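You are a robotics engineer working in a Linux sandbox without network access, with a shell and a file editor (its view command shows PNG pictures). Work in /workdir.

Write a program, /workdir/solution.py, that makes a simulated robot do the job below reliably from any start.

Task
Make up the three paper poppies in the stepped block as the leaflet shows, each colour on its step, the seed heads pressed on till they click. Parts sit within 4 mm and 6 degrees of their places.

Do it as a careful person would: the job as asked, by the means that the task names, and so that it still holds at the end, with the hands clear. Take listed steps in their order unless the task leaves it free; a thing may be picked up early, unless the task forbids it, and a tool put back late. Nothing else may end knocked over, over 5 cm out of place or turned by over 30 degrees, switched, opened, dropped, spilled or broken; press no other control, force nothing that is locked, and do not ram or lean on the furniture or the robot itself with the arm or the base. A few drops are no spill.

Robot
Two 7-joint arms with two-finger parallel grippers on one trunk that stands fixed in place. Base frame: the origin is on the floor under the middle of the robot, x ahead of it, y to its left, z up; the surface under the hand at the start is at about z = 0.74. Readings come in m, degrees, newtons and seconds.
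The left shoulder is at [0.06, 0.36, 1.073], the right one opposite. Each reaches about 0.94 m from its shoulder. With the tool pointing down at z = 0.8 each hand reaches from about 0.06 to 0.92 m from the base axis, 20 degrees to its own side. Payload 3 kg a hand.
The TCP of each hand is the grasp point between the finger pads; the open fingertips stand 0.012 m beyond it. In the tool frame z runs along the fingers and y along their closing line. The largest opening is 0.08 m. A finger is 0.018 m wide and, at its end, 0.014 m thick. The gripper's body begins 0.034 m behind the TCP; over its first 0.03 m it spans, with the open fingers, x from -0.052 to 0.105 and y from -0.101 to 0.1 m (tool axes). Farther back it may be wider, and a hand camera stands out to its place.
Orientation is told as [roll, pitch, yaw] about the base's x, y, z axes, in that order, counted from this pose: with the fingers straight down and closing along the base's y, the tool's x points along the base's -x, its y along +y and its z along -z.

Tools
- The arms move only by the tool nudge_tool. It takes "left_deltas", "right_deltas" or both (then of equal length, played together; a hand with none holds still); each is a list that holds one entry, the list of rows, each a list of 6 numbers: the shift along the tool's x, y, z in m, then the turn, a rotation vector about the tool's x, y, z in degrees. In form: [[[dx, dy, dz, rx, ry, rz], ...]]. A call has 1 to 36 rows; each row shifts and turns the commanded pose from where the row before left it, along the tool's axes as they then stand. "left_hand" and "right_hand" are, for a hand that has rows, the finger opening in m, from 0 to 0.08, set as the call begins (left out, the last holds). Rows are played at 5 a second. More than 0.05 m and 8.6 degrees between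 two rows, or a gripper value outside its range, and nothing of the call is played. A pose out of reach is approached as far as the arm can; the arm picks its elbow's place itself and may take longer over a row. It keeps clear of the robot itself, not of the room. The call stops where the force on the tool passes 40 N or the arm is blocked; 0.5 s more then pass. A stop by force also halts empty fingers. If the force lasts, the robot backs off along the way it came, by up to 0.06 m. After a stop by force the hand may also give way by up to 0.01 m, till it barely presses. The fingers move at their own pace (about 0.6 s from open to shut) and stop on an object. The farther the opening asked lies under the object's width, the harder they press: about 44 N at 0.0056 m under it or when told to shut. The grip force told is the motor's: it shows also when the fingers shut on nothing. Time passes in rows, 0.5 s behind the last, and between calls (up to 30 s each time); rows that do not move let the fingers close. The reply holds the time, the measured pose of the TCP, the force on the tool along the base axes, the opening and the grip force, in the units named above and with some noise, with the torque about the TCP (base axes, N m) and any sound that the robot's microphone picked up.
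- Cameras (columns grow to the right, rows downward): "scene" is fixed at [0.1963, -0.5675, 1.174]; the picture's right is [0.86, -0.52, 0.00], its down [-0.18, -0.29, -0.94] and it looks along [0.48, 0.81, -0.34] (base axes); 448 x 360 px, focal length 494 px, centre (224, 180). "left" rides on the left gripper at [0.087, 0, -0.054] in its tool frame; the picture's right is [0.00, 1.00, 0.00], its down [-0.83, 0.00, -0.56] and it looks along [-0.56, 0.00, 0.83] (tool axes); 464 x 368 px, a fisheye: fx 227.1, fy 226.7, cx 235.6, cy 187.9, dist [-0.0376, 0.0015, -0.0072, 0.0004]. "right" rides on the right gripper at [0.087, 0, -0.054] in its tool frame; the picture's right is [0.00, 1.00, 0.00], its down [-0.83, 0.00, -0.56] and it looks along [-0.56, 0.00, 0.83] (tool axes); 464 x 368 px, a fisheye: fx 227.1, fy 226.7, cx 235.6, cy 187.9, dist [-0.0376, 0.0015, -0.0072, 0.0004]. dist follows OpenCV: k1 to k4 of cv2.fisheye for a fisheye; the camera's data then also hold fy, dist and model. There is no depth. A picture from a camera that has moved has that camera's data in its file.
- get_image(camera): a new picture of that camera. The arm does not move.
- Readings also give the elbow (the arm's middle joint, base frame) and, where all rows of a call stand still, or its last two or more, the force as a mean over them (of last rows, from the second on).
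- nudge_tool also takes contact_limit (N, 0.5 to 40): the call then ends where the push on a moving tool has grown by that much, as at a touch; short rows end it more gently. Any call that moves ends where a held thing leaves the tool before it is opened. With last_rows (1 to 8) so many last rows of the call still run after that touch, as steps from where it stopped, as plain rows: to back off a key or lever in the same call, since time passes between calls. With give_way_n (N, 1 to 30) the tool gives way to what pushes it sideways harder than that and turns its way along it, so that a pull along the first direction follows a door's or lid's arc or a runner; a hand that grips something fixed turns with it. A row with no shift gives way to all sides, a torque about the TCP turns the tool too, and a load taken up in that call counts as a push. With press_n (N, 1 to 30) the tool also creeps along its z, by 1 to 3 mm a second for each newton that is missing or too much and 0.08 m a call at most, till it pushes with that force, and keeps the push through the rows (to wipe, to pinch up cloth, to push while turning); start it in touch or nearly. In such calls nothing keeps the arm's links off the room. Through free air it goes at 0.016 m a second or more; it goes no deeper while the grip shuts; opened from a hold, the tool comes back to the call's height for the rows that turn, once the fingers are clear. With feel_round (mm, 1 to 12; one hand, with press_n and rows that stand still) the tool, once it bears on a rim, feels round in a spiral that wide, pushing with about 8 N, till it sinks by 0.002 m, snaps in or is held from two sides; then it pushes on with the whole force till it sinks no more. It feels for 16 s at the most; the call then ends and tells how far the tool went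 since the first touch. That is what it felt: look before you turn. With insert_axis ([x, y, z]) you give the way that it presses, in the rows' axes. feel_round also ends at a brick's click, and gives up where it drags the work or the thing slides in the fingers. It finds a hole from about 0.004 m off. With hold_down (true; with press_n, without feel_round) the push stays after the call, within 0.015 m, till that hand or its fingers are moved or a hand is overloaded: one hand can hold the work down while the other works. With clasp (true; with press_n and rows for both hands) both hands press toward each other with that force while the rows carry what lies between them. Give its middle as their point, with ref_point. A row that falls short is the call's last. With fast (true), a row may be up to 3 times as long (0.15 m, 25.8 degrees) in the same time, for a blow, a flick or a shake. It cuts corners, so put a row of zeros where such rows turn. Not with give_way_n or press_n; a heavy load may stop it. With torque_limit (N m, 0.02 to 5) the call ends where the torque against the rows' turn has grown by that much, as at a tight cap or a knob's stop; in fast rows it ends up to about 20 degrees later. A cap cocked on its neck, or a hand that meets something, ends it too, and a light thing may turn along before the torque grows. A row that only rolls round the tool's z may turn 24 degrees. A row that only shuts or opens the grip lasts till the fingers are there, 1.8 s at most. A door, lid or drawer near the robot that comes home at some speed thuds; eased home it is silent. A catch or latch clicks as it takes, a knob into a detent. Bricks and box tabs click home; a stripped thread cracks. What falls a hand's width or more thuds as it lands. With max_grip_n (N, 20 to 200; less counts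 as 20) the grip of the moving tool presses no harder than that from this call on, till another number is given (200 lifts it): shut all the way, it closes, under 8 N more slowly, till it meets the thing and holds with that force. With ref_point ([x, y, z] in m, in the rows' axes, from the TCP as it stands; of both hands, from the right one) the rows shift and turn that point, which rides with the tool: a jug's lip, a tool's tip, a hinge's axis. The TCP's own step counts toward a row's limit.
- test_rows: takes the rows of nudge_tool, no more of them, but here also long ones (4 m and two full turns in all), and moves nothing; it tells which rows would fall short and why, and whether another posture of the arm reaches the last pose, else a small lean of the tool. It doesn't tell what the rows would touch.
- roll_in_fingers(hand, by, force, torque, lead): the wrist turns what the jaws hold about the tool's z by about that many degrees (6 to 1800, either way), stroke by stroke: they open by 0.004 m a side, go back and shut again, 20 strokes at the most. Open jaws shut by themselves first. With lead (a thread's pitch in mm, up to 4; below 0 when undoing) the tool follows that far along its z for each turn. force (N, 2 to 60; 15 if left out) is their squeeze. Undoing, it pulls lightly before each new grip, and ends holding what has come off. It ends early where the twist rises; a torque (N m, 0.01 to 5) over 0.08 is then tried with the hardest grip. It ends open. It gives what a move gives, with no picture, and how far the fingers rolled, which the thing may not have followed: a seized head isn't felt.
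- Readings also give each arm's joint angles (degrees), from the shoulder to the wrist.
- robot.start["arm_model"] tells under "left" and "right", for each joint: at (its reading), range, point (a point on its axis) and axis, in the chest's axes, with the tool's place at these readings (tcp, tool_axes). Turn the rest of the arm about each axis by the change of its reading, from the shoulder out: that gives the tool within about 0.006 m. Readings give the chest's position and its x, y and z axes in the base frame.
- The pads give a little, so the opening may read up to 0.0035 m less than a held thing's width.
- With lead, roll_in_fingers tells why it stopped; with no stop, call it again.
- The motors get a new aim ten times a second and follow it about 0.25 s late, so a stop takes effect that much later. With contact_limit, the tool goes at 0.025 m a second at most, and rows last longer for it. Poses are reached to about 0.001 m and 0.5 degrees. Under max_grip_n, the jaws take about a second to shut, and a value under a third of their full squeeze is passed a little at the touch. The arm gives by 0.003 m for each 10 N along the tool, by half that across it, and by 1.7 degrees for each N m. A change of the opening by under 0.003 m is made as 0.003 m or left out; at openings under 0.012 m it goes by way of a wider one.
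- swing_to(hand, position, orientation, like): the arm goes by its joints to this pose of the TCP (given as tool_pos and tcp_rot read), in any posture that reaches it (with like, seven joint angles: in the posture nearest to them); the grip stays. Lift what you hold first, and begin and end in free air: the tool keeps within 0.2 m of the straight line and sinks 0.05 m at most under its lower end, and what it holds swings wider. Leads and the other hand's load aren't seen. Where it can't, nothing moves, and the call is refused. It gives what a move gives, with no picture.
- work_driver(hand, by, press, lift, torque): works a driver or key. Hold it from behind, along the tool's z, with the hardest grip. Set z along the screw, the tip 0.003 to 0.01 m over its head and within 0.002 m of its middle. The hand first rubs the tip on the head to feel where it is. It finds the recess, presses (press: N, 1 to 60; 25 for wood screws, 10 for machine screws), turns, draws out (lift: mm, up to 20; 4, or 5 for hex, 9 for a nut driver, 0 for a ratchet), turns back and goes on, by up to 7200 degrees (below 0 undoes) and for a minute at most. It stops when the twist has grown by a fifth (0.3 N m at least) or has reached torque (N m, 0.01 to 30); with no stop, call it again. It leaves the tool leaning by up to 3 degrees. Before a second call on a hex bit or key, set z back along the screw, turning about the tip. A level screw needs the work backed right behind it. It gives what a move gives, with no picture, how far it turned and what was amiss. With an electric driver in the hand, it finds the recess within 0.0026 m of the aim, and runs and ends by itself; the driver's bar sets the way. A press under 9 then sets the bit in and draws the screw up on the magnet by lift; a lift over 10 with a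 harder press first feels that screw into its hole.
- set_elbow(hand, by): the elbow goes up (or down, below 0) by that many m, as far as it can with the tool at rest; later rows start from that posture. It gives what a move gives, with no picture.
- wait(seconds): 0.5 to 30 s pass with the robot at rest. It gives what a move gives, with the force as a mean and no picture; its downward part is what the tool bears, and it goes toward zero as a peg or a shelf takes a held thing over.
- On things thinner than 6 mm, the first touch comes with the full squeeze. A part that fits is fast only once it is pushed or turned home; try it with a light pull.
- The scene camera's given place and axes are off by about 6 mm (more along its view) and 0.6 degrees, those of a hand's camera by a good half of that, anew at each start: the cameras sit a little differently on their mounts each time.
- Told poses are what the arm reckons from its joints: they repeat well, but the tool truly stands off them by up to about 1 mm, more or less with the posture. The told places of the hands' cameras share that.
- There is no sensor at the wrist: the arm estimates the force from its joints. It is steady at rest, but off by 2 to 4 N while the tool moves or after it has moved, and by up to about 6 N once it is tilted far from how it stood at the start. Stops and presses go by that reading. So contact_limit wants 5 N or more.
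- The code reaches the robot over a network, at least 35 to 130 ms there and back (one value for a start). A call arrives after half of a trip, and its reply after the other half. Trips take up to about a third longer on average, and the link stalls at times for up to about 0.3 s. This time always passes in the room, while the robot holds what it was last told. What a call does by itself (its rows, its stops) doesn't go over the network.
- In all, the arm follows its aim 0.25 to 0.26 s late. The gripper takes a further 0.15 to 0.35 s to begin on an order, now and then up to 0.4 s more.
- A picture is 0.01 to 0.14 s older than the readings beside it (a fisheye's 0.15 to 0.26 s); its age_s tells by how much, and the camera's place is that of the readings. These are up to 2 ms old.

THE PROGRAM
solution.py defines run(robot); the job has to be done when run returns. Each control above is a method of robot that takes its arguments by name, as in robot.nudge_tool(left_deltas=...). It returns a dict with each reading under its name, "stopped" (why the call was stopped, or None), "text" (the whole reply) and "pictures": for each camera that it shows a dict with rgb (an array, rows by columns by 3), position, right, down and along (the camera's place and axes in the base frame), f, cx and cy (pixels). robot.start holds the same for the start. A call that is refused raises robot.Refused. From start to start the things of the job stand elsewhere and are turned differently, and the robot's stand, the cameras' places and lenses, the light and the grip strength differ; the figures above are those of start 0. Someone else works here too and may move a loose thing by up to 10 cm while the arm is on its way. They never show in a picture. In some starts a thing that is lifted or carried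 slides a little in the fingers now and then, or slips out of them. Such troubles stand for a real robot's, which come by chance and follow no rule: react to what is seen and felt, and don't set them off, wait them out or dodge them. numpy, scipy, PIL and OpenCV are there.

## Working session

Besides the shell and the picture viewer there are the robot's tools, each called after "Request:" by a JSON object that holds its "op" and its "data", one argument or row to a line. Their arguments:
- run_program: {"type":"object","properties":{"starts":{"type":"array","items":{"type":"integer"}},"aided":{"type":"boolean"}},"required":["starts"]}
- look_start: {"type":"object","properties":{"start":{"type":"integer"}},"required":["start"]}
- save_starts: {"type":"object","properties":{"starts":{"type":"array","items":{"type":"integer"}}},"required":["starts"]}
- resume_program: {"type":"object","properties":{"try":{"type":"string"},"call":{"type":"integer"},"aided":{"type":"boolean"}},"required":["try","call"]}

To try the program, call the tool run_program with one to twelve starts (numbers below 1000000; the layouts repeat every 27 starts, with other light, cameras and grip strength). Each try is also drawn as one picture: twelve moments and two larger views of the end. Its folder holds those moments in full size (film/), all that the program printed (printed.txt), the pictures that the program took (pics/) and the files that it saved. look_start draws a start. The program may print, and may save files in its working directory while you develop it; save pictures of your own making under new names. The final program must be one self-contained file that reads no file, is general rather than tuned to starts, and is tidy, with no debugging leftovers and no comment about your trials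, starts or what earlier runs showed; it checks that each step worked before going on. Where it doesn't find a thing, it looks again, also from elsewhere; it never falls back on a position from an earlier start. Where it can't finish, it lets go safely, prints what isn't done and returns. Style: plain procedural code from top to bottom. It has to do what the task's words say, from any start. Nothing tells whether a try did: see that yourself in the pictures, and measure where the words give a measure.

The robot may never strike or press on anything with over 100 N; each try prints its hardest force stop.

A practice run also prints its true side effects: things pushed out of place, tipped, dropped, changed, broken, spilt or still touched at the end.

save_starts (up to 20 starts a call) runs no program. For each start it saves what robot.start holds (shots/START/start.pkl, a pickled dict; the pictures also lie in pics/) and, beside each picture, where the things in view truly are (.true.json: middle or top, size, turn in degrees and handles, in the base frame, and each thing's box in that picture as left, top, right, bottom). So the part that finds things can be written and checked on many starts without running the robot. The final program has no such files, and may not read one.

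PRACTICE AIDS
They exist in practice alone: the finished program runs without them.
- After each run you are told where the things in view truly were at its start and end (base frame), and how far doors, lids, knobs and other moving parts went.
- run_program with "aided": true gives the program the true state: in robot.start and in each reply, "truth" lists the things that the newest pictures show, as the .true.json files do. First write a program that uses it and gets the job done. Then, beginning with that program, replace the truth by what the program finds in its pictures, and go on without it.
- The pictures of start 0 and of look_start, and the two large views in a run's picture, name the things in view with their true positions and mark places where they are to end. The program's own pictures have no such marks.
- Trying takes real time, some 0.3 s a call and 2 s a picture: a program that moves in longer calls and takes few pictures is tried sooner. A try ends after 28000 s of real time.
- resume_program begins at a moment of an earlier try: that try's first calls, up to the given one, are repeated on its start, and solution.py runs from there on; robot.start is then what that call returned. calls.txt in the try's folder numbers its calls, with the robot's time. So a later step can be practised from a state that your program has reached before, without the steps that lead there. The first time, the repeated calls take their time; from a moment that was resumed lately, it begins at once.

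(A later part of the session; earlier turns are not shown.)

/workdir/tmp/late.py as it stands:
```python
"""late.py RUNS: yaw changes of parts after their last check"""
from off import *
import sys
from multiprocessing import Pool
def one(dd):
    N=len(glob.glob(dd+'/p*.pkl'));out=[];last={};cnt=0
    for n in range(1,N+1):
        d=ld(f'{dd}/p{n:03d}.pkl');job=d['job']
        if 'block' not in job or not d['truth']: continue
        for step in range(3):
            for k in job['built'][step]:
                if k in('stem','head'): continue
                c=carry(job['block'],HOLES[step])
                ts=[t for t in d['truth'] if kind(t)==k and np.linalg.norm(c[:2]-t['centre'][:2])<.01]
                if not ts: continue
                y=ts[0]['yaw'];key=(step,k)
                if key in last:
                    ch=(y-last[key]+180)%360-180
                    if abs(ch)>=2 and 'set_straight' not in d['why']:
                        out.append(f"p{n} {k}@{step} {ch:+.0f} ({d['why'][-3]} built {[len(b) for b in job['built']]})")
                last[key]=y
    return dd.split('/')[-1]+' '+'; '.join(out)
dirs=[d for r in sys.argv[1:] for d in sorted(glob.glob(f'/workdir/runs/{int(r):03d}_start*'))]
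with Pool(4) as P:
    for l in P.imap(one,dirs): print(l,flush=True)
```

Request:
{"op": "run_program", "data": {
  "starts": [188,189,190,191,192,193,194,195,196,197,198,199],
  "aided": true
}}

```text
start 188: the program ran to its end; ended at 925 s after 607 calls; force stops 0; side effects: none; picture: runs/064_start188/film.png
truly, at the start (base frame, m): stepped block middle [0.629, 0.243, 0.767], turned -81.0 degrees; poppy stem middle [0.784, 0.005, 0.814], turned -82.0 degrees; leaf collar middle [0.495, 0.402, 0.751], turned -18.0 degrees; large orange petal cup middle [0.677, -0.006, 0.754], turned 169.0 degrees; small orange petal cup middle [0.733, 0.377, 0.753], turned -5.0 degrees; poppy stem middle [0.791, -0.046, 0.814], turned -82.0 degrees; leaf collar middle [0.513, 0.297, 0.751], turned -28.0 degrees; large yellow petal cup middle [0.554, 0.558, 0.754], turned 170.0 degrees; small yellow petal cup middle [0.76, 0.11, 0.753], turned -79.0 degrees; poppy stem middle [0.798, -0.098, 0.814], turned -82.0 degrees; leaf collar middle [0.484, 0.204, 0.751], turned -64.0 degrees; large pink petal cup middle [0.709, 0.478, 0.754], turned 15.0 degrees; small pink petal cup middle [0.754, 0.291, 0.753], turned -26.0 degrees; seed head middle [0.529, 0.081, 0.749], turned 65.0 degrees; seed head middle [0.572, 0.048, 0.749], turned 83.0 degrees; seed head middle [0.561, -0.04, 0.749], turned 87.0 degrees
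truly, at the end (base frame, m): stepped block middle [0.629, 0.243, 0.767], turned -81.0 degrees; poppy stem middle [0.643, 0.15, 0.814], turned -89.0 degrees; leaf collar middle [0.615, 0.337, 0.831], turned -45.0 degrees; large orange petal cup middle [0.614, 0.336, 0.896], turned -154.0 degrees; small orange petal cup middle [0.615, 0.336, 0.903], turned 45.0 degrees; poppy stem middle [0.629, 0.243, 0.826], turned -89.0 degrees; leaf collar middle [0.629, 0.243, 0.819], turned -136.0 degrees; large yellow petal cup middle [0.629, 0.243, 0.884], turned 135.0 degrees; small yellow petal cup middle [0.629, 0.243, 0.891], turned 43.0 degrees; poppy stem middle [0.615, 0.336, 0.838], turned -58.0 degrees; leaf collar middle [0.643, 0.15, 0.807], turned -61.0 degrees; large pink petal cup middle [0.643, 0.15, 0.872], turned -84.0 degrees; small pink petal cup middle [0.642, 0.15, 0.879], turned -46.0 degrees; seed head middle [0.643, 0.15, 0.89], turned -56.0 degrees; seed head middle [0.615, 0.336, 0.914], turned -48.0 degrees; seed head middle [0.629, 0.243, 0.902], turned -52.0 degrees
collar: the collar is not where it was
The three poppies are made up.
cpu 45 pics 137 calls 425

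start 189: the program ran to its end; ended at 957 s after 629 calls; force stops 0; side effects: none; picture: runs/064_start189/film.png
truly, at the start (base frame, m): stepped block middle [0.649, 0.236, 0.767], turned -93.0 degrees; poppy stem middle [0.783, 0.013, 0.814], turned -85.0 degrees; leaf collar middle [0.482, 0.094, 0.751], turned -173.0 degrees; large orange petal cup middle [0.643, 0.011, 0.754], turned 101.0 degrees; small orange petal cup middle [0.758, 0.451, 0.753], turned -163.0 degrees; poppy stem middle [0.787, -0.038, 0.814], turned -85.0 degrees; leaf collar middle [0.545, 0.006, 0.751], turned 119.0 degrees; large yellow petal cup middle [0.441, 0.45, 0.754], turned 124.0 degrees; small yellow petal cup middle [0.538, 0.256, 0.753], turned 4.0 degrees; poppy stem middle [0.792, -0.09, 0.814], turned -85.0 degrees; leaf collar middle [0.408, 0.226, 0.751], turned 86.0 degrees; large pink petal cup middle [0.647, 0.482, 0.754], turned 48.0 degrees; small pink petal cup middle [0.766, 0.222, 0.753], turned -37.0 degrees; seed head middle [0.523, 0.334, 0.749], turned 15.0 degrees; seed head middle [0.505, 0.157, 0.749], turned 93.0 degrees; seed head middle [0.551, -0.087, 0.749], turned -5.0 degrees
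truly, at the end (base frame, m): stepped block middle [0.649, 0.236, 0.767], turned -93.0 degrees; poppy stem middle [0.644, 0.143, 0.814], turned -88.0 degrees; leaf collar middle [0.649, 0.236, 0.819], turned -145.0 degrees; large orange petal cup middle [0.654, 0.331, 0.896], turned 124.0 degrees; small orange petal cup middle [0.653, 0.331, 0.903], turned -57.0 degrees; poppy stem middle [0.649, 0.237, 0.826], turned -92.0 degrees; leaf collar middle [0.654, 0.33, 0.831], turned 122.0 degrees; large yellow petal cup middle [0.649, 0.237, 0.884], turned 123.0 degrees; small yellow petal cup middle [0.649, 0.237, 0.891], turned -58.0 degrees; poppy stem middle [0.654, 0.33, 0.838], turned -58.0 degrees; leaf collar middle [0.645, 0.143, 0.807], turned 106.0 degrees; large pink petal cup middle [0.644, 0.143, 0.872], turned 55.0 degrees; small pink petal cup middle [0.645, 0.143, 0.879], turned -145.0 degrees; seed head middle [0.653, 0.331, 0.914], turned -40.0 degrees; seed head middle [0.644, 0.143, 0.89], turned -72.0 degrees; seed head middle [0.649, 0.237, 0.902], turned -40.0 degrees
The three poppies are made up.
cpu 50 pics 132 calls 460

start 190: the program ran to its end; ended at 894 s after 589 calls; force stops 0; side effects: none; picture: runs/064_start190/film.png
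truly, at the start (base frame, m): stepped block middle [0.621, 0.311, 0.767], turned -87.0 degrees; poppy stem middle [0.799, 0.007, 0.814], turned -83.0 degrees; leaf collar middle [0.729, 0.297, 0.751], turned -134.0 degrees; large orange petal cup middle [0.647, -0.074, 0.754], turned -10.0 degrees; small orange petal cup middle [0.765, 0.39, 0.753], turned -70.0 degrees; poppy stem middle [0.806, -0.045, 0.814], turned -83.0 degrees; leaf collar middle [0.746, 0.1, 0.751], turned 95.0 degrees; large yellow petal cup middle [0.435, 0.523, 0.754], turned -127.0 degrees; small yellow petal cup middle [0.448, 0.225, 0.753], turned 1.0 degrees; poppy stem middle [0.812, -0.096, 0.814], turned -83.0 degrees; leaf collar middle [0.473, 0.104, 0.751], turned 80.0 degrees; large pink petal cup middle [0.744, 0.508, 0.754], turned -19.0 degrees; small pink petal cup middle [0.791, 0.2, 0.753], turned -174.0 degrees; seed head middle [0.647, 0.093, 0.749], turned 93.0 degrees; seed head middle [0.55, 0.04, 0.749], turned -90.0 degrees; seed head middle [0.393, 0.159, 0.749], turned -152.0 degrees
truly, at the end (base frame, m): stepped block middle [0.621, 0.311, 0.767], turned -87.0 degrees; poppy stem middle [0.626, 0.217, 0.814], turned -81.0 degrees; leaf collar middle [0.621, 0.31, 0.819], turned 41.0 degrees; large orange petal cup middle [0.615, 0.405, 0.896], turned 57.0 degrees; small orange petal cup middle [0.615, 0.404, 0.903], turned 39.0 degrees; poppy stem middle [0.621, 0.311, 0.826], turned -80.0 degrees; leaf collar middle [0.615, 0.405, 0.831], turned 129.0 degrees; large yellow petal cup middle [0.621, 0.311, 0.884], turned -159.0 degrees; small yellow petal cup middle [0.62, 0.311, 0.891], turned 37.0 degrees; leaf collar middle [0.626, 0.217, 0.807],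 turned 114.0 degrees; large pink petal cup middle [0.626, 0.218, 0.872], turned -159.0 degrees; small pink petal cup middle [0.626, 0.217, 0.879], turned 129.0 degrees; seed head middle [0.626, 0.217, 0.89], turned -50.0 degrees; seed head middle [0.621, 0.311, 0.902], turned -47.0 degrees; seed head middle [0.615, 0.405, 0.914], turned -37.0 degrees; lantern base middle [0.645, -0.48, 0.755], turned -90.0 degrees
The three poppies are made up.
cpu 35 pics 124 calls 429

start 191: the program ran to its end; ended at 912 s after 598 calls; force stops 0; side effects: none; picture: runs/064_start191/film.png
truly, at the start (base frame, m): stepped block middle [0.642, 0.259, 0.767], turned -98.0 degrees; poppy stem middle [0.772, 0.055, 0.814], turned -97.0 degrees; leaf collar middle [0.473, 0.33, 0.751], turned 64.0 degrees; large orange petal cup middle [0.664, -0.001, 0.754], turned -1.0 degrees; small orange petal cup middle [0.747, 0.267, 0.753], turned 95.0 degrees; poppy stem middle [0.766, 0.004, 0.814], turned -97.0 degrees; leaf collar middle [0.457, 0.089, 0.751], turned -24.0 degrees; large yellow petal cup middle [0.567, 0.503, 0.754], turned 25.0 degrees; small yellow petal cup middle [0.567, 0.061, 0.753], turned 162.0 degrees; poppy stem middle [0.759, -0.048, 0.814], turned -97.0 degrees; leaf collar middle [0.677, -0.11, 0.751], turned -3.0 degrees; large pink petal cup middle [0.727, 0.484, 0.754], turned -142.0 degrees; small pink petal cup middle [0.741, 0.18, 0.753], turned -93.0 degrees; seed head middle [0.81, -0.12, 0.749], turned 21.0 degrees; seed head middle [0.457, -0.045, 0.749], turned 69.0 degrees; seed head middle [0.654, 0.074, 0.749], turned 44.0 degrees
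truly, at the end (base frame, m): stepped block middle [0.642, 0.259, 0.767], turned -98.0 degrees; poppy stem middle [0.629, 0.166, 0.814], turned -46.0 degrees; leaf collar middle [0.628, 0.166, 0.807], turned 102.0 degrees; large orange petal cup middle [0.655, 0.353, 0.896], turned 47.0 degrees; small orange petal cup middle [0.655, 0.353, 0.903], turned 30.0 degrees; poppy stem middle [0.642, 0.259, 0.826], turned -73.0 degrees; leaf collar middle [0.642, 0.259, 0.819], turned 29.0 degrees; large yellow petal cup middle [0.642, 0.259, 0.884], turned -25.0 degrees; small yellow petal cup middle [0.642, 0.26, 0.891], turned 118.0 degrees; poppy stem middle [0.655, 0.353, 0.838], turned -89.0 degrees; leaf collar middle [0.654, 0.353, 0.831], turned -62.0 degrees; large pink petal cup middle [0.629, 0.166, 0.872], turned 48.0 degrees; small pink petal cup middle [0.628, 0.166, 0.879], turned -154.0 degrees; seed head middle [0.642, 0.259, 0.902], turned -75.0 degrees; seed head middle [0.629, 0.166, 0.89], turned -91.0 degrees; seed head middle [0.655, 0.353, 0.914], turned -62.0 degrees
The three poppies are made up.
cpu 50 pics 128 calls 432

start 192: the program ran to its end; ended at 1036 s after 656 calls; force stops 0; side effects: none; picture: runs/064_start192/film.png
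truly, at the start (base frame, m): stepped block middle [0.673, 0.23, 0.767], turned -83.0 degrees; poppy stem middle [0.835, 0.061, 0.814], turned -84.0 degrees; leaf collar middle [0.529, 0.2, 0.751], turned 72.0 degrees; large orange petal cup middle [0.559, -0.118, 0.754], turned -38.0 degrees; small orange petal cup middle [0.815, 0.207, 0.753], turned 93.0 degrees; poppy stem middle [0.84, 0.009, 0.814], turned -84.0 degrees; leaf collar middle [0.696, 0.439, 0.751], turned -177.0 degrees; large yellow petal cup middle [0.39, 0.405, 0.754], turned 47.0 degrees; small yellow petal cup middle [0.686, -0.107, 0.753], turned -57.0 degrees; poppy stem middle [0.845, -0.042, 0.814], turned -84.0 degrees; leaf collar middle [0.355, 0.188, 0.751], turned 10.0 degrees; large pink petal cup middle [0.581, 0.499, 0.754], turned 108.0 degrees; small pink petal cup middle [0.553, 0.349, 0.753], turned 17.0 degrees; seed head middle [0.685, 0.03, 0.749], turned -45.0 degrees; seed head middle [0.76, -0.037, 0.749], turned 55.0 degrees; seed head middle [0.578, 0.084, 0.749], turned -143.0 degrees
truly, at the end (base frame, m): stepped block middle [0.673, 0.23, 0.767], turned -83.0 degrees; poppy stem middle [0.685, 0.137, 0.814], turned -94.0 degrees; leaf collar middle [0.685, 0.137, 0.807], turned 118.0 degrees; large orange petal cup middle [0.661, 0.324, 0.896], turned -10.0 degrees; small orange petal cup middle [0.661, 0.324, 0.903], turned 45.0 degrees; poppy stem middle [0.673, 0.231, 0.826], turned -92.0 degrees; leaf collar middle [0.673, 0.231, 0.819], turned 44.0 degrees; large yellow petal cup middle [0.673, 0.231, 0.884], turned 60.0 degrees; small yellow petal cup middle [0.673, 0.231, 0.891], turned -48.0 degrees; poppy stem middle [0.661, 0.324, 0.838], turned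 -89.0 degrees; leaf collar middle [0.661, 0.324, 0.831], turned -48.0 degrees; large pink petal cup middle [0.685, 0.137, 0.872], turned 62.0 degrees; small pink petal cup middle [0.685, 0.138, 0.879], turned -48.0 degrees; seed head middle [0.661, 0.324, 0.914], turned -59.0 degrees; seed head middle [0.685, 0.137, 0.89], turned -62.0 degrees; seed head middle [0.673, 0.231, 0.902], turned -44.0 degrees
collar: the collar is not where it was
The three poppies are made up.
cpu 49 pics 142 calls 464

start 193: the program ran to its end; ended at 1244 s after 843 calls; force stops 0; side effects: none; picture: runs/064_start193/film.png
truly, at the start (base frame, m): stepped block middle [0.692, 0.354, 0.767], turned 74.0 degrees; poppy stem middle [0.829, 0.204, 0.814], turned -91.0 degrees; leaf collar middle [0.525, 0.429, 0.751], turned -37.0 degrees; large orange petal cup middle [0.682, 0.131, 0.754], turned -102.0 degrees; small orange petal cup middle [0.834, 0.44, 0.753], turned -56.0 degrees; poppy stem middle [0.828, 0.152, 0.814], turned -91.0 degrees; leaf collar middle [0.428, 0.121, 0.751], turned 40.0 degrees; large yellow petal cup middle [0.654, 0.569, 0.754], turned -9.0 degrees; small yellow petal cup middle [0.502, 0.29, 0.753], turned 30.0 degrees; poppy stem middle [0.827, 0.1, 0.814], turned -91.0 degrees; leaf collar middle [0.577, 0.014, 0.751], turned 50.0 degrees; large pink petal cup middle [0.796, 0.572, 0.754], turned 129.0 degrees; small pink petal cup middle [0.835, 0.282, 0.753], turned -145.0 degrees; seed head middle [0.586, 0.11, 0.749], turned -177.0 degrees; seed head middle [0.863, 0.009, 0.749], turned 49.0 degrees; seed head middle [0.77, 0.004, 0.749], turned -109.0 degrees
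truly, at the end (base frame, m): stepped block middle [0.692, 0.354, 0.767], turned 74.0 degrees; poppy stem middle [0.718, 0.445, 0.814], turned -32.0 degrees; leaf collar middle [0.718, 0.445, 0.807], turned -86.0 degrees; large orange petal cup middle [0.667, 0.264, 0.896], turned -70.0 degrees; small orange petal cup middle [0.667, 0.264, 0.903], turned -71.0 degrees; poppy stem middle [0.692, 0.354, 0.826], turned -62.0 degrees; leaf collar middle [0.667, 0.264, 0.831], turned 108.0 degrees; large yellow petal cup middle [0.692, 0.354, 0.884], turned 3.0 degrees; small yellow petal cup middle [0.692, 0.354, 0.891], turned 21.0 degrees; poppy stem middle [0.667, 0.264, 0.838], turned -122.0 degrees; leaf collar middle [0.693, 0.354, 0.819], turned -159.0 degrees; large pink petal cup middle [0.718, 0.445, 0.872], turned 4.0 degrees; small pink petal cup middle [0.718, 0.445, 0.879], turned -160.0 degrees; seed head middle [0.692, 0.354, 0.902], turned -14.0 degrees; seed head middle [0.718, 0.445, 0.89], turned -41.0 degrees; seed head middle [0.667, 0.264, 0.914], turned -69.0 degrees
large orange: the large orange is not where it was
large orange: the left hand did not get there: stopped in row 10 (left hand): the held thing left the tool; the commanded pose is now the measured one
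The three poppies are made up.
cpu 55 pics 154 calls 632

start 194: the program ran to its end; ended at 1007 s after 644 calls; force stops 0; side effects: none; picture: runs/064_start194/film.png
truly, at the start (base frame, m): stepped block middle [0.68, 0.241, 0.767], turned -85.0 degrees; poppy stem middle [0.809, 0.12, 0.814], turned -97.0 degrees; leaf collar middle [0.575, 0.375, 0.751], turned -95.0 degrees; large orange petal cup middle [0.664, -0.002, 0.754], turned -168.0 degrees; small orange petal cup middle [0.78, 0.492, 0.753], turned -52.0 degrees; poppy stem middle [0.803, 0.069, 0.814], turned -97.0 degrees; leaf collar middle [0.477, 0.515, 0.751], turned 66.0 degrees; large yellow petal cup middle [0.573, 0.628, 0.754], turned -169.0 degrees; small yellow petal cup middle [0.533, 0.205, 0.753], turned 174.0 degrees; poppy stem middle [0.796, 0.017, 0.814], turned -97.0 degrees; leaf collar middle [0.44, 0.158, 0.751], turned 99.0 degrees; large pink petal cup middle [0.648, 0.505, 0.754], turned -17.0 degrees; small pink petal cup middle [0.783, 0.25, 0.753], turned 32.0 degrees; seed head middle [0.516, 0.27, 0.749], turned 151.0 degrees; seed head middle [0.455, 0.368, 0.749], turned 58.0 degrees; seed head middle [0.87, -0.109, 0.749], turned 125.0 degrees
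truly, at the end (base frame, m): stepped block middle [0.68, 0.241, 0.767], turned -85.0 degrees; poppy stem middle [0.68, 0.242, 0.826], turned 177.0 degrees; leaf collar middle [0.68, 0.241, 0.819], turned -138.0 degrees; large orange petal cup middle [0.672, 0.335, 0.896], turned -157.0 degrees; small orange petal cup middle [0.672, 0.335, 0.903], turned 133.0 degrees; poppy stem middle [0.688, 0.148, 0.814], turned -73.0 degrees; leaf collar middle [0.673, 0.335, 0.831], turned 131.0 degrees; large yellow petal cup middle [0.68, 0.242, 0.884], turned 131.0 degrees; small yellow petal cup middle [0.681, 0.242, 0.891], turned 132.0 degrees; poppy stem middle [0.672, 0.335, 0.838], turned -108.0 degrees; leaf collar middle [0.688, 0.148, 0.807], turned 115.0 degrees; large pink petal cup middle [0.688, 0.148, 0.872], turned -85.0 degrees; small pink petal cup middle [0.688, 0.148, 0.879], turned 40.0 degrees; seed head middle [0.688, 0.148, 0.89], turned -79.0 degrees; seed head middle [0.68, 0.242, 0.902], turned -63.0 degrees; seed head middle [0.672, 0.335, 0.914], turned -34.0 degrees
The three poppies are made up.
cpu 45 pics 137 calls 459

start 195: the program ran to its end; ended at 939 s after 633 calls; force stops 0; side effects: none; picture: runs/064_start195/film.png
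truly, at the start (base frame, m): stepped block middle [0.681, 0.224, 0.767], turned -91.0 degrees; poppy stem middle [0.803, 0.057, 0.814], turned -103.0 degrees; leaf collar middle [0.523, 0.334, 0.751], turned 26.0 degrees; large orange petal cup middle [0.497, -0.082, 0.754], turned -92.0 degrees; small orange petal cup middle [0.803, 0.43, 0.753], turned 122.0 degrees; poppy stem middle [0.792, 0.006, 0.814], turned -103.0 degrees; leaf collar middle [0.503, 0.241, 0.751], turned 80.0 degrees; large yellow petal cup middle [0.44, 0.486, 0.754], turned -157.0 degrees; small yellow petal cup middle [0.782, 0.151, 0.753], turned -79.0 degrees; poppy stem middle [0.781, -0.045, 0.814], turned -103.0 degrees; leaf collar middle [0.463, 0.076, 0.751], turned -99.0 degrees; large pink petal cup middle [0.687, 0.478, 0.754], turned -28.0 degrees; small pink petal cup middle [0.656, 0.034, 0.753], turned 11.0 degrees; seed head middle [0.554, 0.125, 0.749], turned 138.0 degrees; seed head middle [0.442, 0.159, 0.749], turned 89.0 degrees; seed head middle [0.877, -0.052, 0.749], turned 9.0 degrees
truly, at the end (base frame, m): stepped block middle [0.681, 0.224, 0.767], turned -91.0 degrees; poppy stem middle [0.68, 0.13, 0.814], turned -43.0 degrees; leaf collar middle [0.683, 0.318, 0.831], turned -56.0 degrees; large orange petal cup middle [0.682, 0.318, 0.896], turned -18.0 degrees; small orange petal cup middle [0.682, 0.318, 0.903], turned 127.0 degrees; poppy stem middle [0.681, 0.224, 0.826], turned -89.0 degrees; leaf collar middle [0.679, 0.13, 0.807], turned 110.0 degrees; large yellow petal cup middle [0.681, 0.224, 0.884], turned -162.0 degrees; small yellow petal cup middle [0.68, 0.224, 0.891], turned -143.0 degrees; poppy stem middle [0.682, 0.318, 0.838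], turned -104.0 degrees; leaf collar middle [0.681, 0.224, 0.819], turned -143.0 degrees; large pink petal cup middle [0.679, 0.13, 0.872], turned -93.0 degrees; small pink petal cup middle [0.68, 0.13, 0.879], turned 34.0 degrees; seed head middle [0.681, 0.224, 0.902], turned -50.0 degrees; seed head middle [0.68, 0.13, 0.89], turned -68.0 degrees; seed head middle [0.682, 0.318, 0.914], turned -59.0 degrees
The three poppies are made up.
cpu 43 pics 128 calls 451

start 196: the program ran to its end; ended at 904 s after 622 calls; force stops 0; side effects: none; picture: runs/064_start196/film.png
truly, at the start (base frame, m): stepped block middle [0.571, 0.294, 0.767], turned 92.0 degrees; poppy stem middle [0.808, 0.116, 0.814], turned -88.0 degrees; leaf collar middle [0.439, 0.358, 0.751], turned 124.0 degrees; large orange petal cup middle [0.455, 0.15, 0.754], turned -90.0 degrees; small orange petal cup middle [0.803, 0.456, 0.753], turned 32.0 degrees; poppy stem middle [0.81, 0.064, 0.814], turned -88.0 degrees; leaf collar middle [0.496, 0.021, 0.751], turned -103.0 degrees; large yellow petal cup middle [0.498, 0.501, 0.754], turned 76.0 degrees; small yellow petal cup middle [0.733, -0.054, 0.753], turned 5.0 degrees; poppy stem middle [0.813, 0.013, 0.814], turned -88.0 degrees; leaf collar middle [0.589, -0.053, 0.751], turned 21.0 degrees; large pink petal cup middle [0.691, 0.451, 0.754], turned 19.0 degrees; small pink petal cup middle [0.789, 0.242, 0.753], turned -150.0 degrees; seed head middle [0.574, 0.014, 0.749], turned -19.0 degrees; seed head middle [0.412, 0.282, 0.749], turned -62.0 degrees; seed head middle [0.566, 0.099, 0.749], turned -152.0 degrees
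truly, at the end (base frame, m): stepped block middle [0.571, 0.294, 0.767], turned 92.0 degrees; poppy stem middle [0.567, 0.388, 0.814], turned -55.0 degrees; leaf collar middle [0.567, 0.387, 0.807], turned 114.0 degrees; large orange petal cup middle [0.574, 0.2, 0.896], turned -52.0 degrees; small orange petal cup middle [0.574, 0.199, 0.903], turned 39.0 degrees; poppy stem middle [0.571, 0.294, 0.826], turned -85.0 degrees; leaf collar middle [0.57, 0.294, 0.819], turned -142.0 degrees; large yellow petal cup middle [0.571, 0.293, 0.884], turned 21.0 degrees; small yellow petal cup middle [0.571, 0.294, 0.891], turned 38.0 degrees; poppy stem middle [0.574, 0.2, 0.838], turned -115.0 degrees; leaf collar middle [0.575, 0.2, 0.831], turned 126.0 degrees; large pink petal cup middle [0.567, 0.388, 0.872], turned 19.0 degrees; small pink petal cup middle [0.567, 0.388, 0.879], turned -144.0 degrees; seed head middle [0.574, 0.2, 0.914], turned -60.0 degrees; seed head middle [0.571, 0.294, 0.902], turned -63.0 degrees; seed head middle [0.567, 0.388, 0.89], turned -39.0 degrees
The three poppies are made up.
cpu 41 pics 125 calls 452

start 197: the program ran to its end; ended at 1048 s after 712 calls; force stops 0; side effects: none; picture: runs/064_start197/film.png
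truly, at the start (base frame, m): stepped block middle [0.727, 0.308, 0.767], turned -88.0 degrees; poppy stem middle [0.82, 0.062, 0.814], turned -79.0 degrees; leaf collar middle [0.539, 0.381, 0.751], turned -18.0 degrees; large orange petal cup middle [0.51, 0.208, 0.754], turned 105.0 degrees; small orange petal cup middle [0.601, 0.641, 0.753], turned 5.0 degrees; poppy stem middle [0.83, 0.011, 0.814], turned -79.0 degrees; leaf collar middle [0.831, 0.174, 0.751], turned -148.0 degrees; large yellow petal cup middle [0.506, 0.484, 0.754], turned -59.0 degrees; small yellow petal cup middle [0.731, -0.07, 0.753], turned 79.0 degrees; poppy stem middle [0.84, -0.04, 0.814], turned -79.0 degrees; leaf collar middle [0.572, 0.07, 0.751], turned 131.0 degrees; large pink petal cup middle [0.686, 0.534, 0.754], turned -84.0 degrees; small pink petal cup middle [0.814, 0.498, 0.753], turned -81.0 degrees; seed head middle [0.606, 0.313, 0.749], turned -60.0 degrees; seed head middle [0.61, -0.012, 0.749], turned -59.0 degrees; seed head middle [0.618, 0.228, 0.749], turned 27.0 degrees
truly, at the end (base frame, m): stepped block middle [0.727, 0.308, 0.767], turned -88.0 degrees; poppy stem middle [0.73, 0.214, 0.814], turned -77.0 degrees; leaf collar middle [0.73, 0.213, 0.807], turned -69.0 degrees; large orange petal cup middle [0.723, 0.402, 0.896], turned 132.0 degrees; small orange petal cup middle [0.724, 0.401, 0.903], turned -53.0 degrees; poppy stem middle [0.726, 0.308, 0.826], turned -76.0 degrees; leaf collar middle [0.724, 0.401, 0.831], turned 128.0 degrees; large yellow petal cup middle [0.726, 0.308, 0.884], turned -88.0 degrees; small yellow petal cup middle [0.726, 0.308, 0.891], turned 127.0 degrees; poppy stem middle [0.724, 0.401, 0.838],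 turned -55.0 degrees; leaf collar middle [0.726, 0.308, 0.819], turned 39.0 degrees; large pink petal cup middle [0.73, 0.214, 0.872], turned -16.0 degrees; small pink petal cup middle [0.729, 0.214, 0.879], turned 38.0 degrees; seed head middle [0.73, 0.214, 0.89], turned -49.0 degrees; seed head middle [0.724, 0.401, 0.914], turned -43.0 degrees; seed head middle [0.726, 0.308, 0.902], turned -54.0 degrees
large yellow: the large yellow is not where it was
The three poppies are made up.
cpu 44 pics 145 calls 521

start 198: the program ran to its end; ended at 1029 s after 668 calls; force stops 0; side effects: none; picture: runs/064_start198/film.png
truly, at the start (base frame, m): stepped block middle [0.67, 0.309, 0.767], turned -91.0 degrees; poppy stem middle [0.762, 0.022, 0.814], turned -74.0 degrees; leaf collar middle [0.547, 0.265, 0.751], turned -93.0 degrees; large orange petal cup middle [0.552, 0.026, 0.754], turned -175.0 degrees; small orange petal cup middle [0.466, 0.345, 0.753], turned -102.0 degrees; poppy stem middle [0.776, -0.028, 0.814], turned -74.0 degrees; leaf collar middle [0.817, 0.184, 0.751], turned 113.0 degrees; large yellow petal cup middle [0.539, 0.497, 0.754], turned 17.0 degrees; small yellow petal cup middle [0.534, 0.142, 0.753], turned 81.0 degrees; poppy stem middle [0.79, -0.078, 0.814], turned -74.0 degrees; leaf collar middle [0.455, -0.097, 0.751], turned -9.0 degrees; large pink petal cup middle [0.784, 0.44, 0.754], turned -144.0 degrees; small pink petal cup middle [0.786, 0.293, 0.753], turned 29.0 degrees; seed head middle [0.591, 0.235, 0.749], turned -21.0 degrees; seed head middle [0.448, 0.188, 0.749], turned 139.0 degrees; seed head middle [0.434, 0.269, 0.749], turned -16.0 degrees
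truly, at the end (base frame, m): stepped block middle [0.67, 0.309, 0.767], turned -91.0 degrees; poppy stem middle [0.669, 0.215, 0.814], turned -60.0 degrees; leaf collar middle [0.669, 0.214, 0.807], turned -71.0 degrees; large orange petal cup middle [0.671, 0.403, 0.896], turned -161.0 degrees; small orange petal cup middle [0.671, 0.403, 0.903], turned -55.0 degrees; poppy stem middle [0.67, 0.309, 0.826], turned -74.0 degrees; leaf collar middle [0.67, 0.309, 0.819], turned 39.0 degrees; large yellow petal cup middle [0.67, 0.309, 0.884], turned -19.0 degrees; small yellow petal cup middle [0.67, 0.309, 0.891], turned 126.0 degrees; poppy stem middle [0.671, 0.403, 0.838], turned -45.0 degrees; leaf collar middle [0.671, 0.403, 0.831], turned -55.0 degrees; large pink petal cup middle [0.669, 0.215, 0.872], turned -162.0 degrees; small pink petal cup middle [0.669, 0.215, 0.879], turned 35.0 degrees; seed head middle [0.671, 0.403, 0.914], turned -55.0 degrees; seed head middle [0.67, 0.309, 0.902], turned -45.0 degrees; seed head middle [0.669, 0.215, 0.89], turned -53.0 degrees
The three poppies are made up.
cpu 43 pics 138 calls 484

start 199: the program ran to its end; ended at 1089 s after 744 calls; force stops 0; side effects: none; picture: runs/064_start199/film.png
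truly, at the start (base frame, m): stepped block middle [0.693, 0.251, 0.767], turned -91.0 degrees; poppy stem middle [0.775, 0.138, 0.814], turned -89.0 degrees; leaf collar middle [0.541, 0.487, 0.751], turned -63.0 degrees; large orange petal cup middle [0.453, 0.06, 0.754], turned 98.0 degrees; small orange petal cup middle [0.589, 0.261, 0.753], turned 177.0 degrees; poppy stem middle [0.776, 0.086, 0.814], turned -89.0 degrees; leaf collar middle [0.503, 0.317, 0.751], turned 91.0 degrees; large yellow petal cup middle [0.398, 0.558, 0.754], turned 105.0 degrees; small yellow petal cup middle [0.789, 0.247, 0.753], turned -48.0 degrees; poppy stem middle [0.776, 0.034, 0.814], turned -89.0 degrees; leaf collar middle [0.555, 0.054, 0.751], turned -102.0 degrees; large pink petal cup middle [0.769, 0.542, 0.754], turned -108.0 degrees; small pink petal cup middle [0.81, 0.408, 0.753], turned 78.0 degrees; seed head middle [0.848, 0.094, 0.749], turned -117.0 degrees; seed head middle [0.614, 0.064, 0.749], turned 109.0 degrees; seed head middle [0.643, 0.472, 0.749], turned 75.0 degrees
truly, at the end (base frame, m): stepped block middle [0.693, 0.251, 0.767], turned -91.0 degrees; poppy stem middle [0.691, 0.157, 0.814], turned -77.0 degrees; leaf collar middle [0.693, 0.252, 0.819], turned -144.0 degrees; large orange petal cup middle [0.695, 0.345, 0.896], turned 126.0 degrees; small orange petal cup middle [0.695, 0.345, 0.903], turned 125.0 degrees; poppy stem middle [0.693, 0.251, 0.826], turned -76.0 degrees; leaf collar middle [0.691, 0.157, 0.807], turned 108.0 degrees; large yellow petal cup middle [0.693, 0.251, 0.884], turned 54.0 degrees; small yellow petal cup middle [0.693, 0.251, 0.891], turned -56.0 degrees; poppy stem middle [0.695, 0.345, 0.838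], turned -61.0 degrees; leaf collar middle [0.695, 0.345, 0.831], turned -56.0 degrees; large pink petal cup middle [0.69, 0.158, 0.872], turned -91.0 degrees; small pink petal cup middle [0.691, 0.158, 0.879], turned 34.0 degrees; seed head middle [0.695, 0.345, 0.914], turned -24.0 degrees; seed head middle [0.693, 0.251, 0.902], turned -50.0 degrees; seed head middle [0.691, 0.157, 0.89], turned -70.0 degrees
The three poppies are made up.
cpu 52 pics 136 calls 557
```

```bash
cd /workdir/tmp; python3 fin.py ../runs/064_* 2>&1 | tail -30; python3 late.py ../runs/064_* 2>&1 | tail -30; grep -h -c TROUBLE ../runs/064_*/log.txt | tr '\n' ' '; cat fin.py | head -40
```

```text
Traceback (most recent call last):
  File "/workdir/tmp/fin.py", line 5, in <module>
    for dd in sorted(glob.glob(f'/workdir/runs/{int(run):03d}_start*'),key=lambda d:int(d.split('start')[1])):
                                                ~~~^^^^^
ValueError: invalid literal for int() with base 10: '../runs/064_start188'
Traceback (most recent call last):
  File "/workdir/tmp/late.py", line 23, in <module>
    dirs=[d for r in sys.argv[1:] for d in sorted(glob.glob(f'/workdir/runs/{int(r):03d}_start*'))]
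                                                                             ~~~^^^
ValueError: invalid literal for int() with base 10: '../runs/064_start188'
1 0 0 0 1 2 0 0 0 1 0 0 """fin.py RUNS: final yaw errors (collar, large, small) from the last aided picture"""
from off import *
import sys
for run in sys.argv[1:]:
  for dd in sorted(glob.glob(f'/workdir/runs/{int(run):03d}_start*'),key=lambda d:int(d.split('start')[1])):
    fs=sorted(glob.glob(dd+'/p*.pkl'));T={}
    for f in fs[-30:]:
        d=ld(f)
        for t in d['truth']:
            if kind(t)=='block': B=t
        for t in d['truth']:
            for s in range(3):
                if np.linalg.norm(t['centre'][:2]-carry(d['job']['block'],HOLES[s])[:2])<.006: T[kind(t).split()[0],s]=t
    o=[]
    for k,per in(('collar',180),('large',72),('small',90)):
        o.append([round((T[k,s]['yaw']-B['yaw']-{'collar':LEAF_YAWS[s],'large':0,'small':36}[k]+per/2)%per-per/2) if (k,s) in T else None for s in range(3)])
    bad=any(v is None or abs(v)>5 for r in o for v in r)
    print(dd.split('/')[-1],o,'<<<<' if bad else '')
```

```bash
cd /workdir/tmp; python3 fin.py 64 2>&1 | tail -30; python3 late.py 64 2>&1 | tail -30; grep -i -h "leant\|lean" ../runs/064_*/log.txt ../runs/064_*/printed.txt | head
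```

```text
064_start188 [[1, -2, 0], [-1, 0, -3], [0, -2, -1]] 
064_start189 [[0, 1, -1], [1, 0, 4], [0, -1, 2]] 
064_start190 [[1, 1, 1], [0, 0, 0], [0, -2, 0]] 
064_start191 [[1, 0, 0], [1, 1, 2], [2, 0, -2]] 
064_start192 [[0, 0, 1], [1, -1, 1], [2, -1, -1]] 
064_start193 [[-1, 0, 0], [0, 1, 2], [-1, 1, 0]] 
064_start194 [[1, 0, 0], [0, 0, 0], [2, 1, -1]] 
064_start195 [[0, 1, 1], [1, 1, -2], [2, 2, -1]] 
064_start196 [[-1, -1, 2], [0, 1, -1], [1, 0, -2]] 
064_start197 [[1, 0, -1], [4, 0, 0], [-1, -1, 0]] 
064_start198 [[1, 3, 0], [2, 0, 1], [0, 1, 0]] 
064_start199 [[0, 0, -1], [1, 1, 0], [0, -1, -1]] 
064_start188 
064_start189 
064_start190 
064_start191 
064_start192 
064_start193 
064_start194 p110 collar@0 +2 (check_seated built [3, 4, 4]); p110 large orange@0 +2 (check_seated built [3, 4, 4])
064_start195 
064_start196 
064_start197 p118 large orange@0 +3 (check_seated built [3, 4, 4])
064_start198 
064_start199 
```

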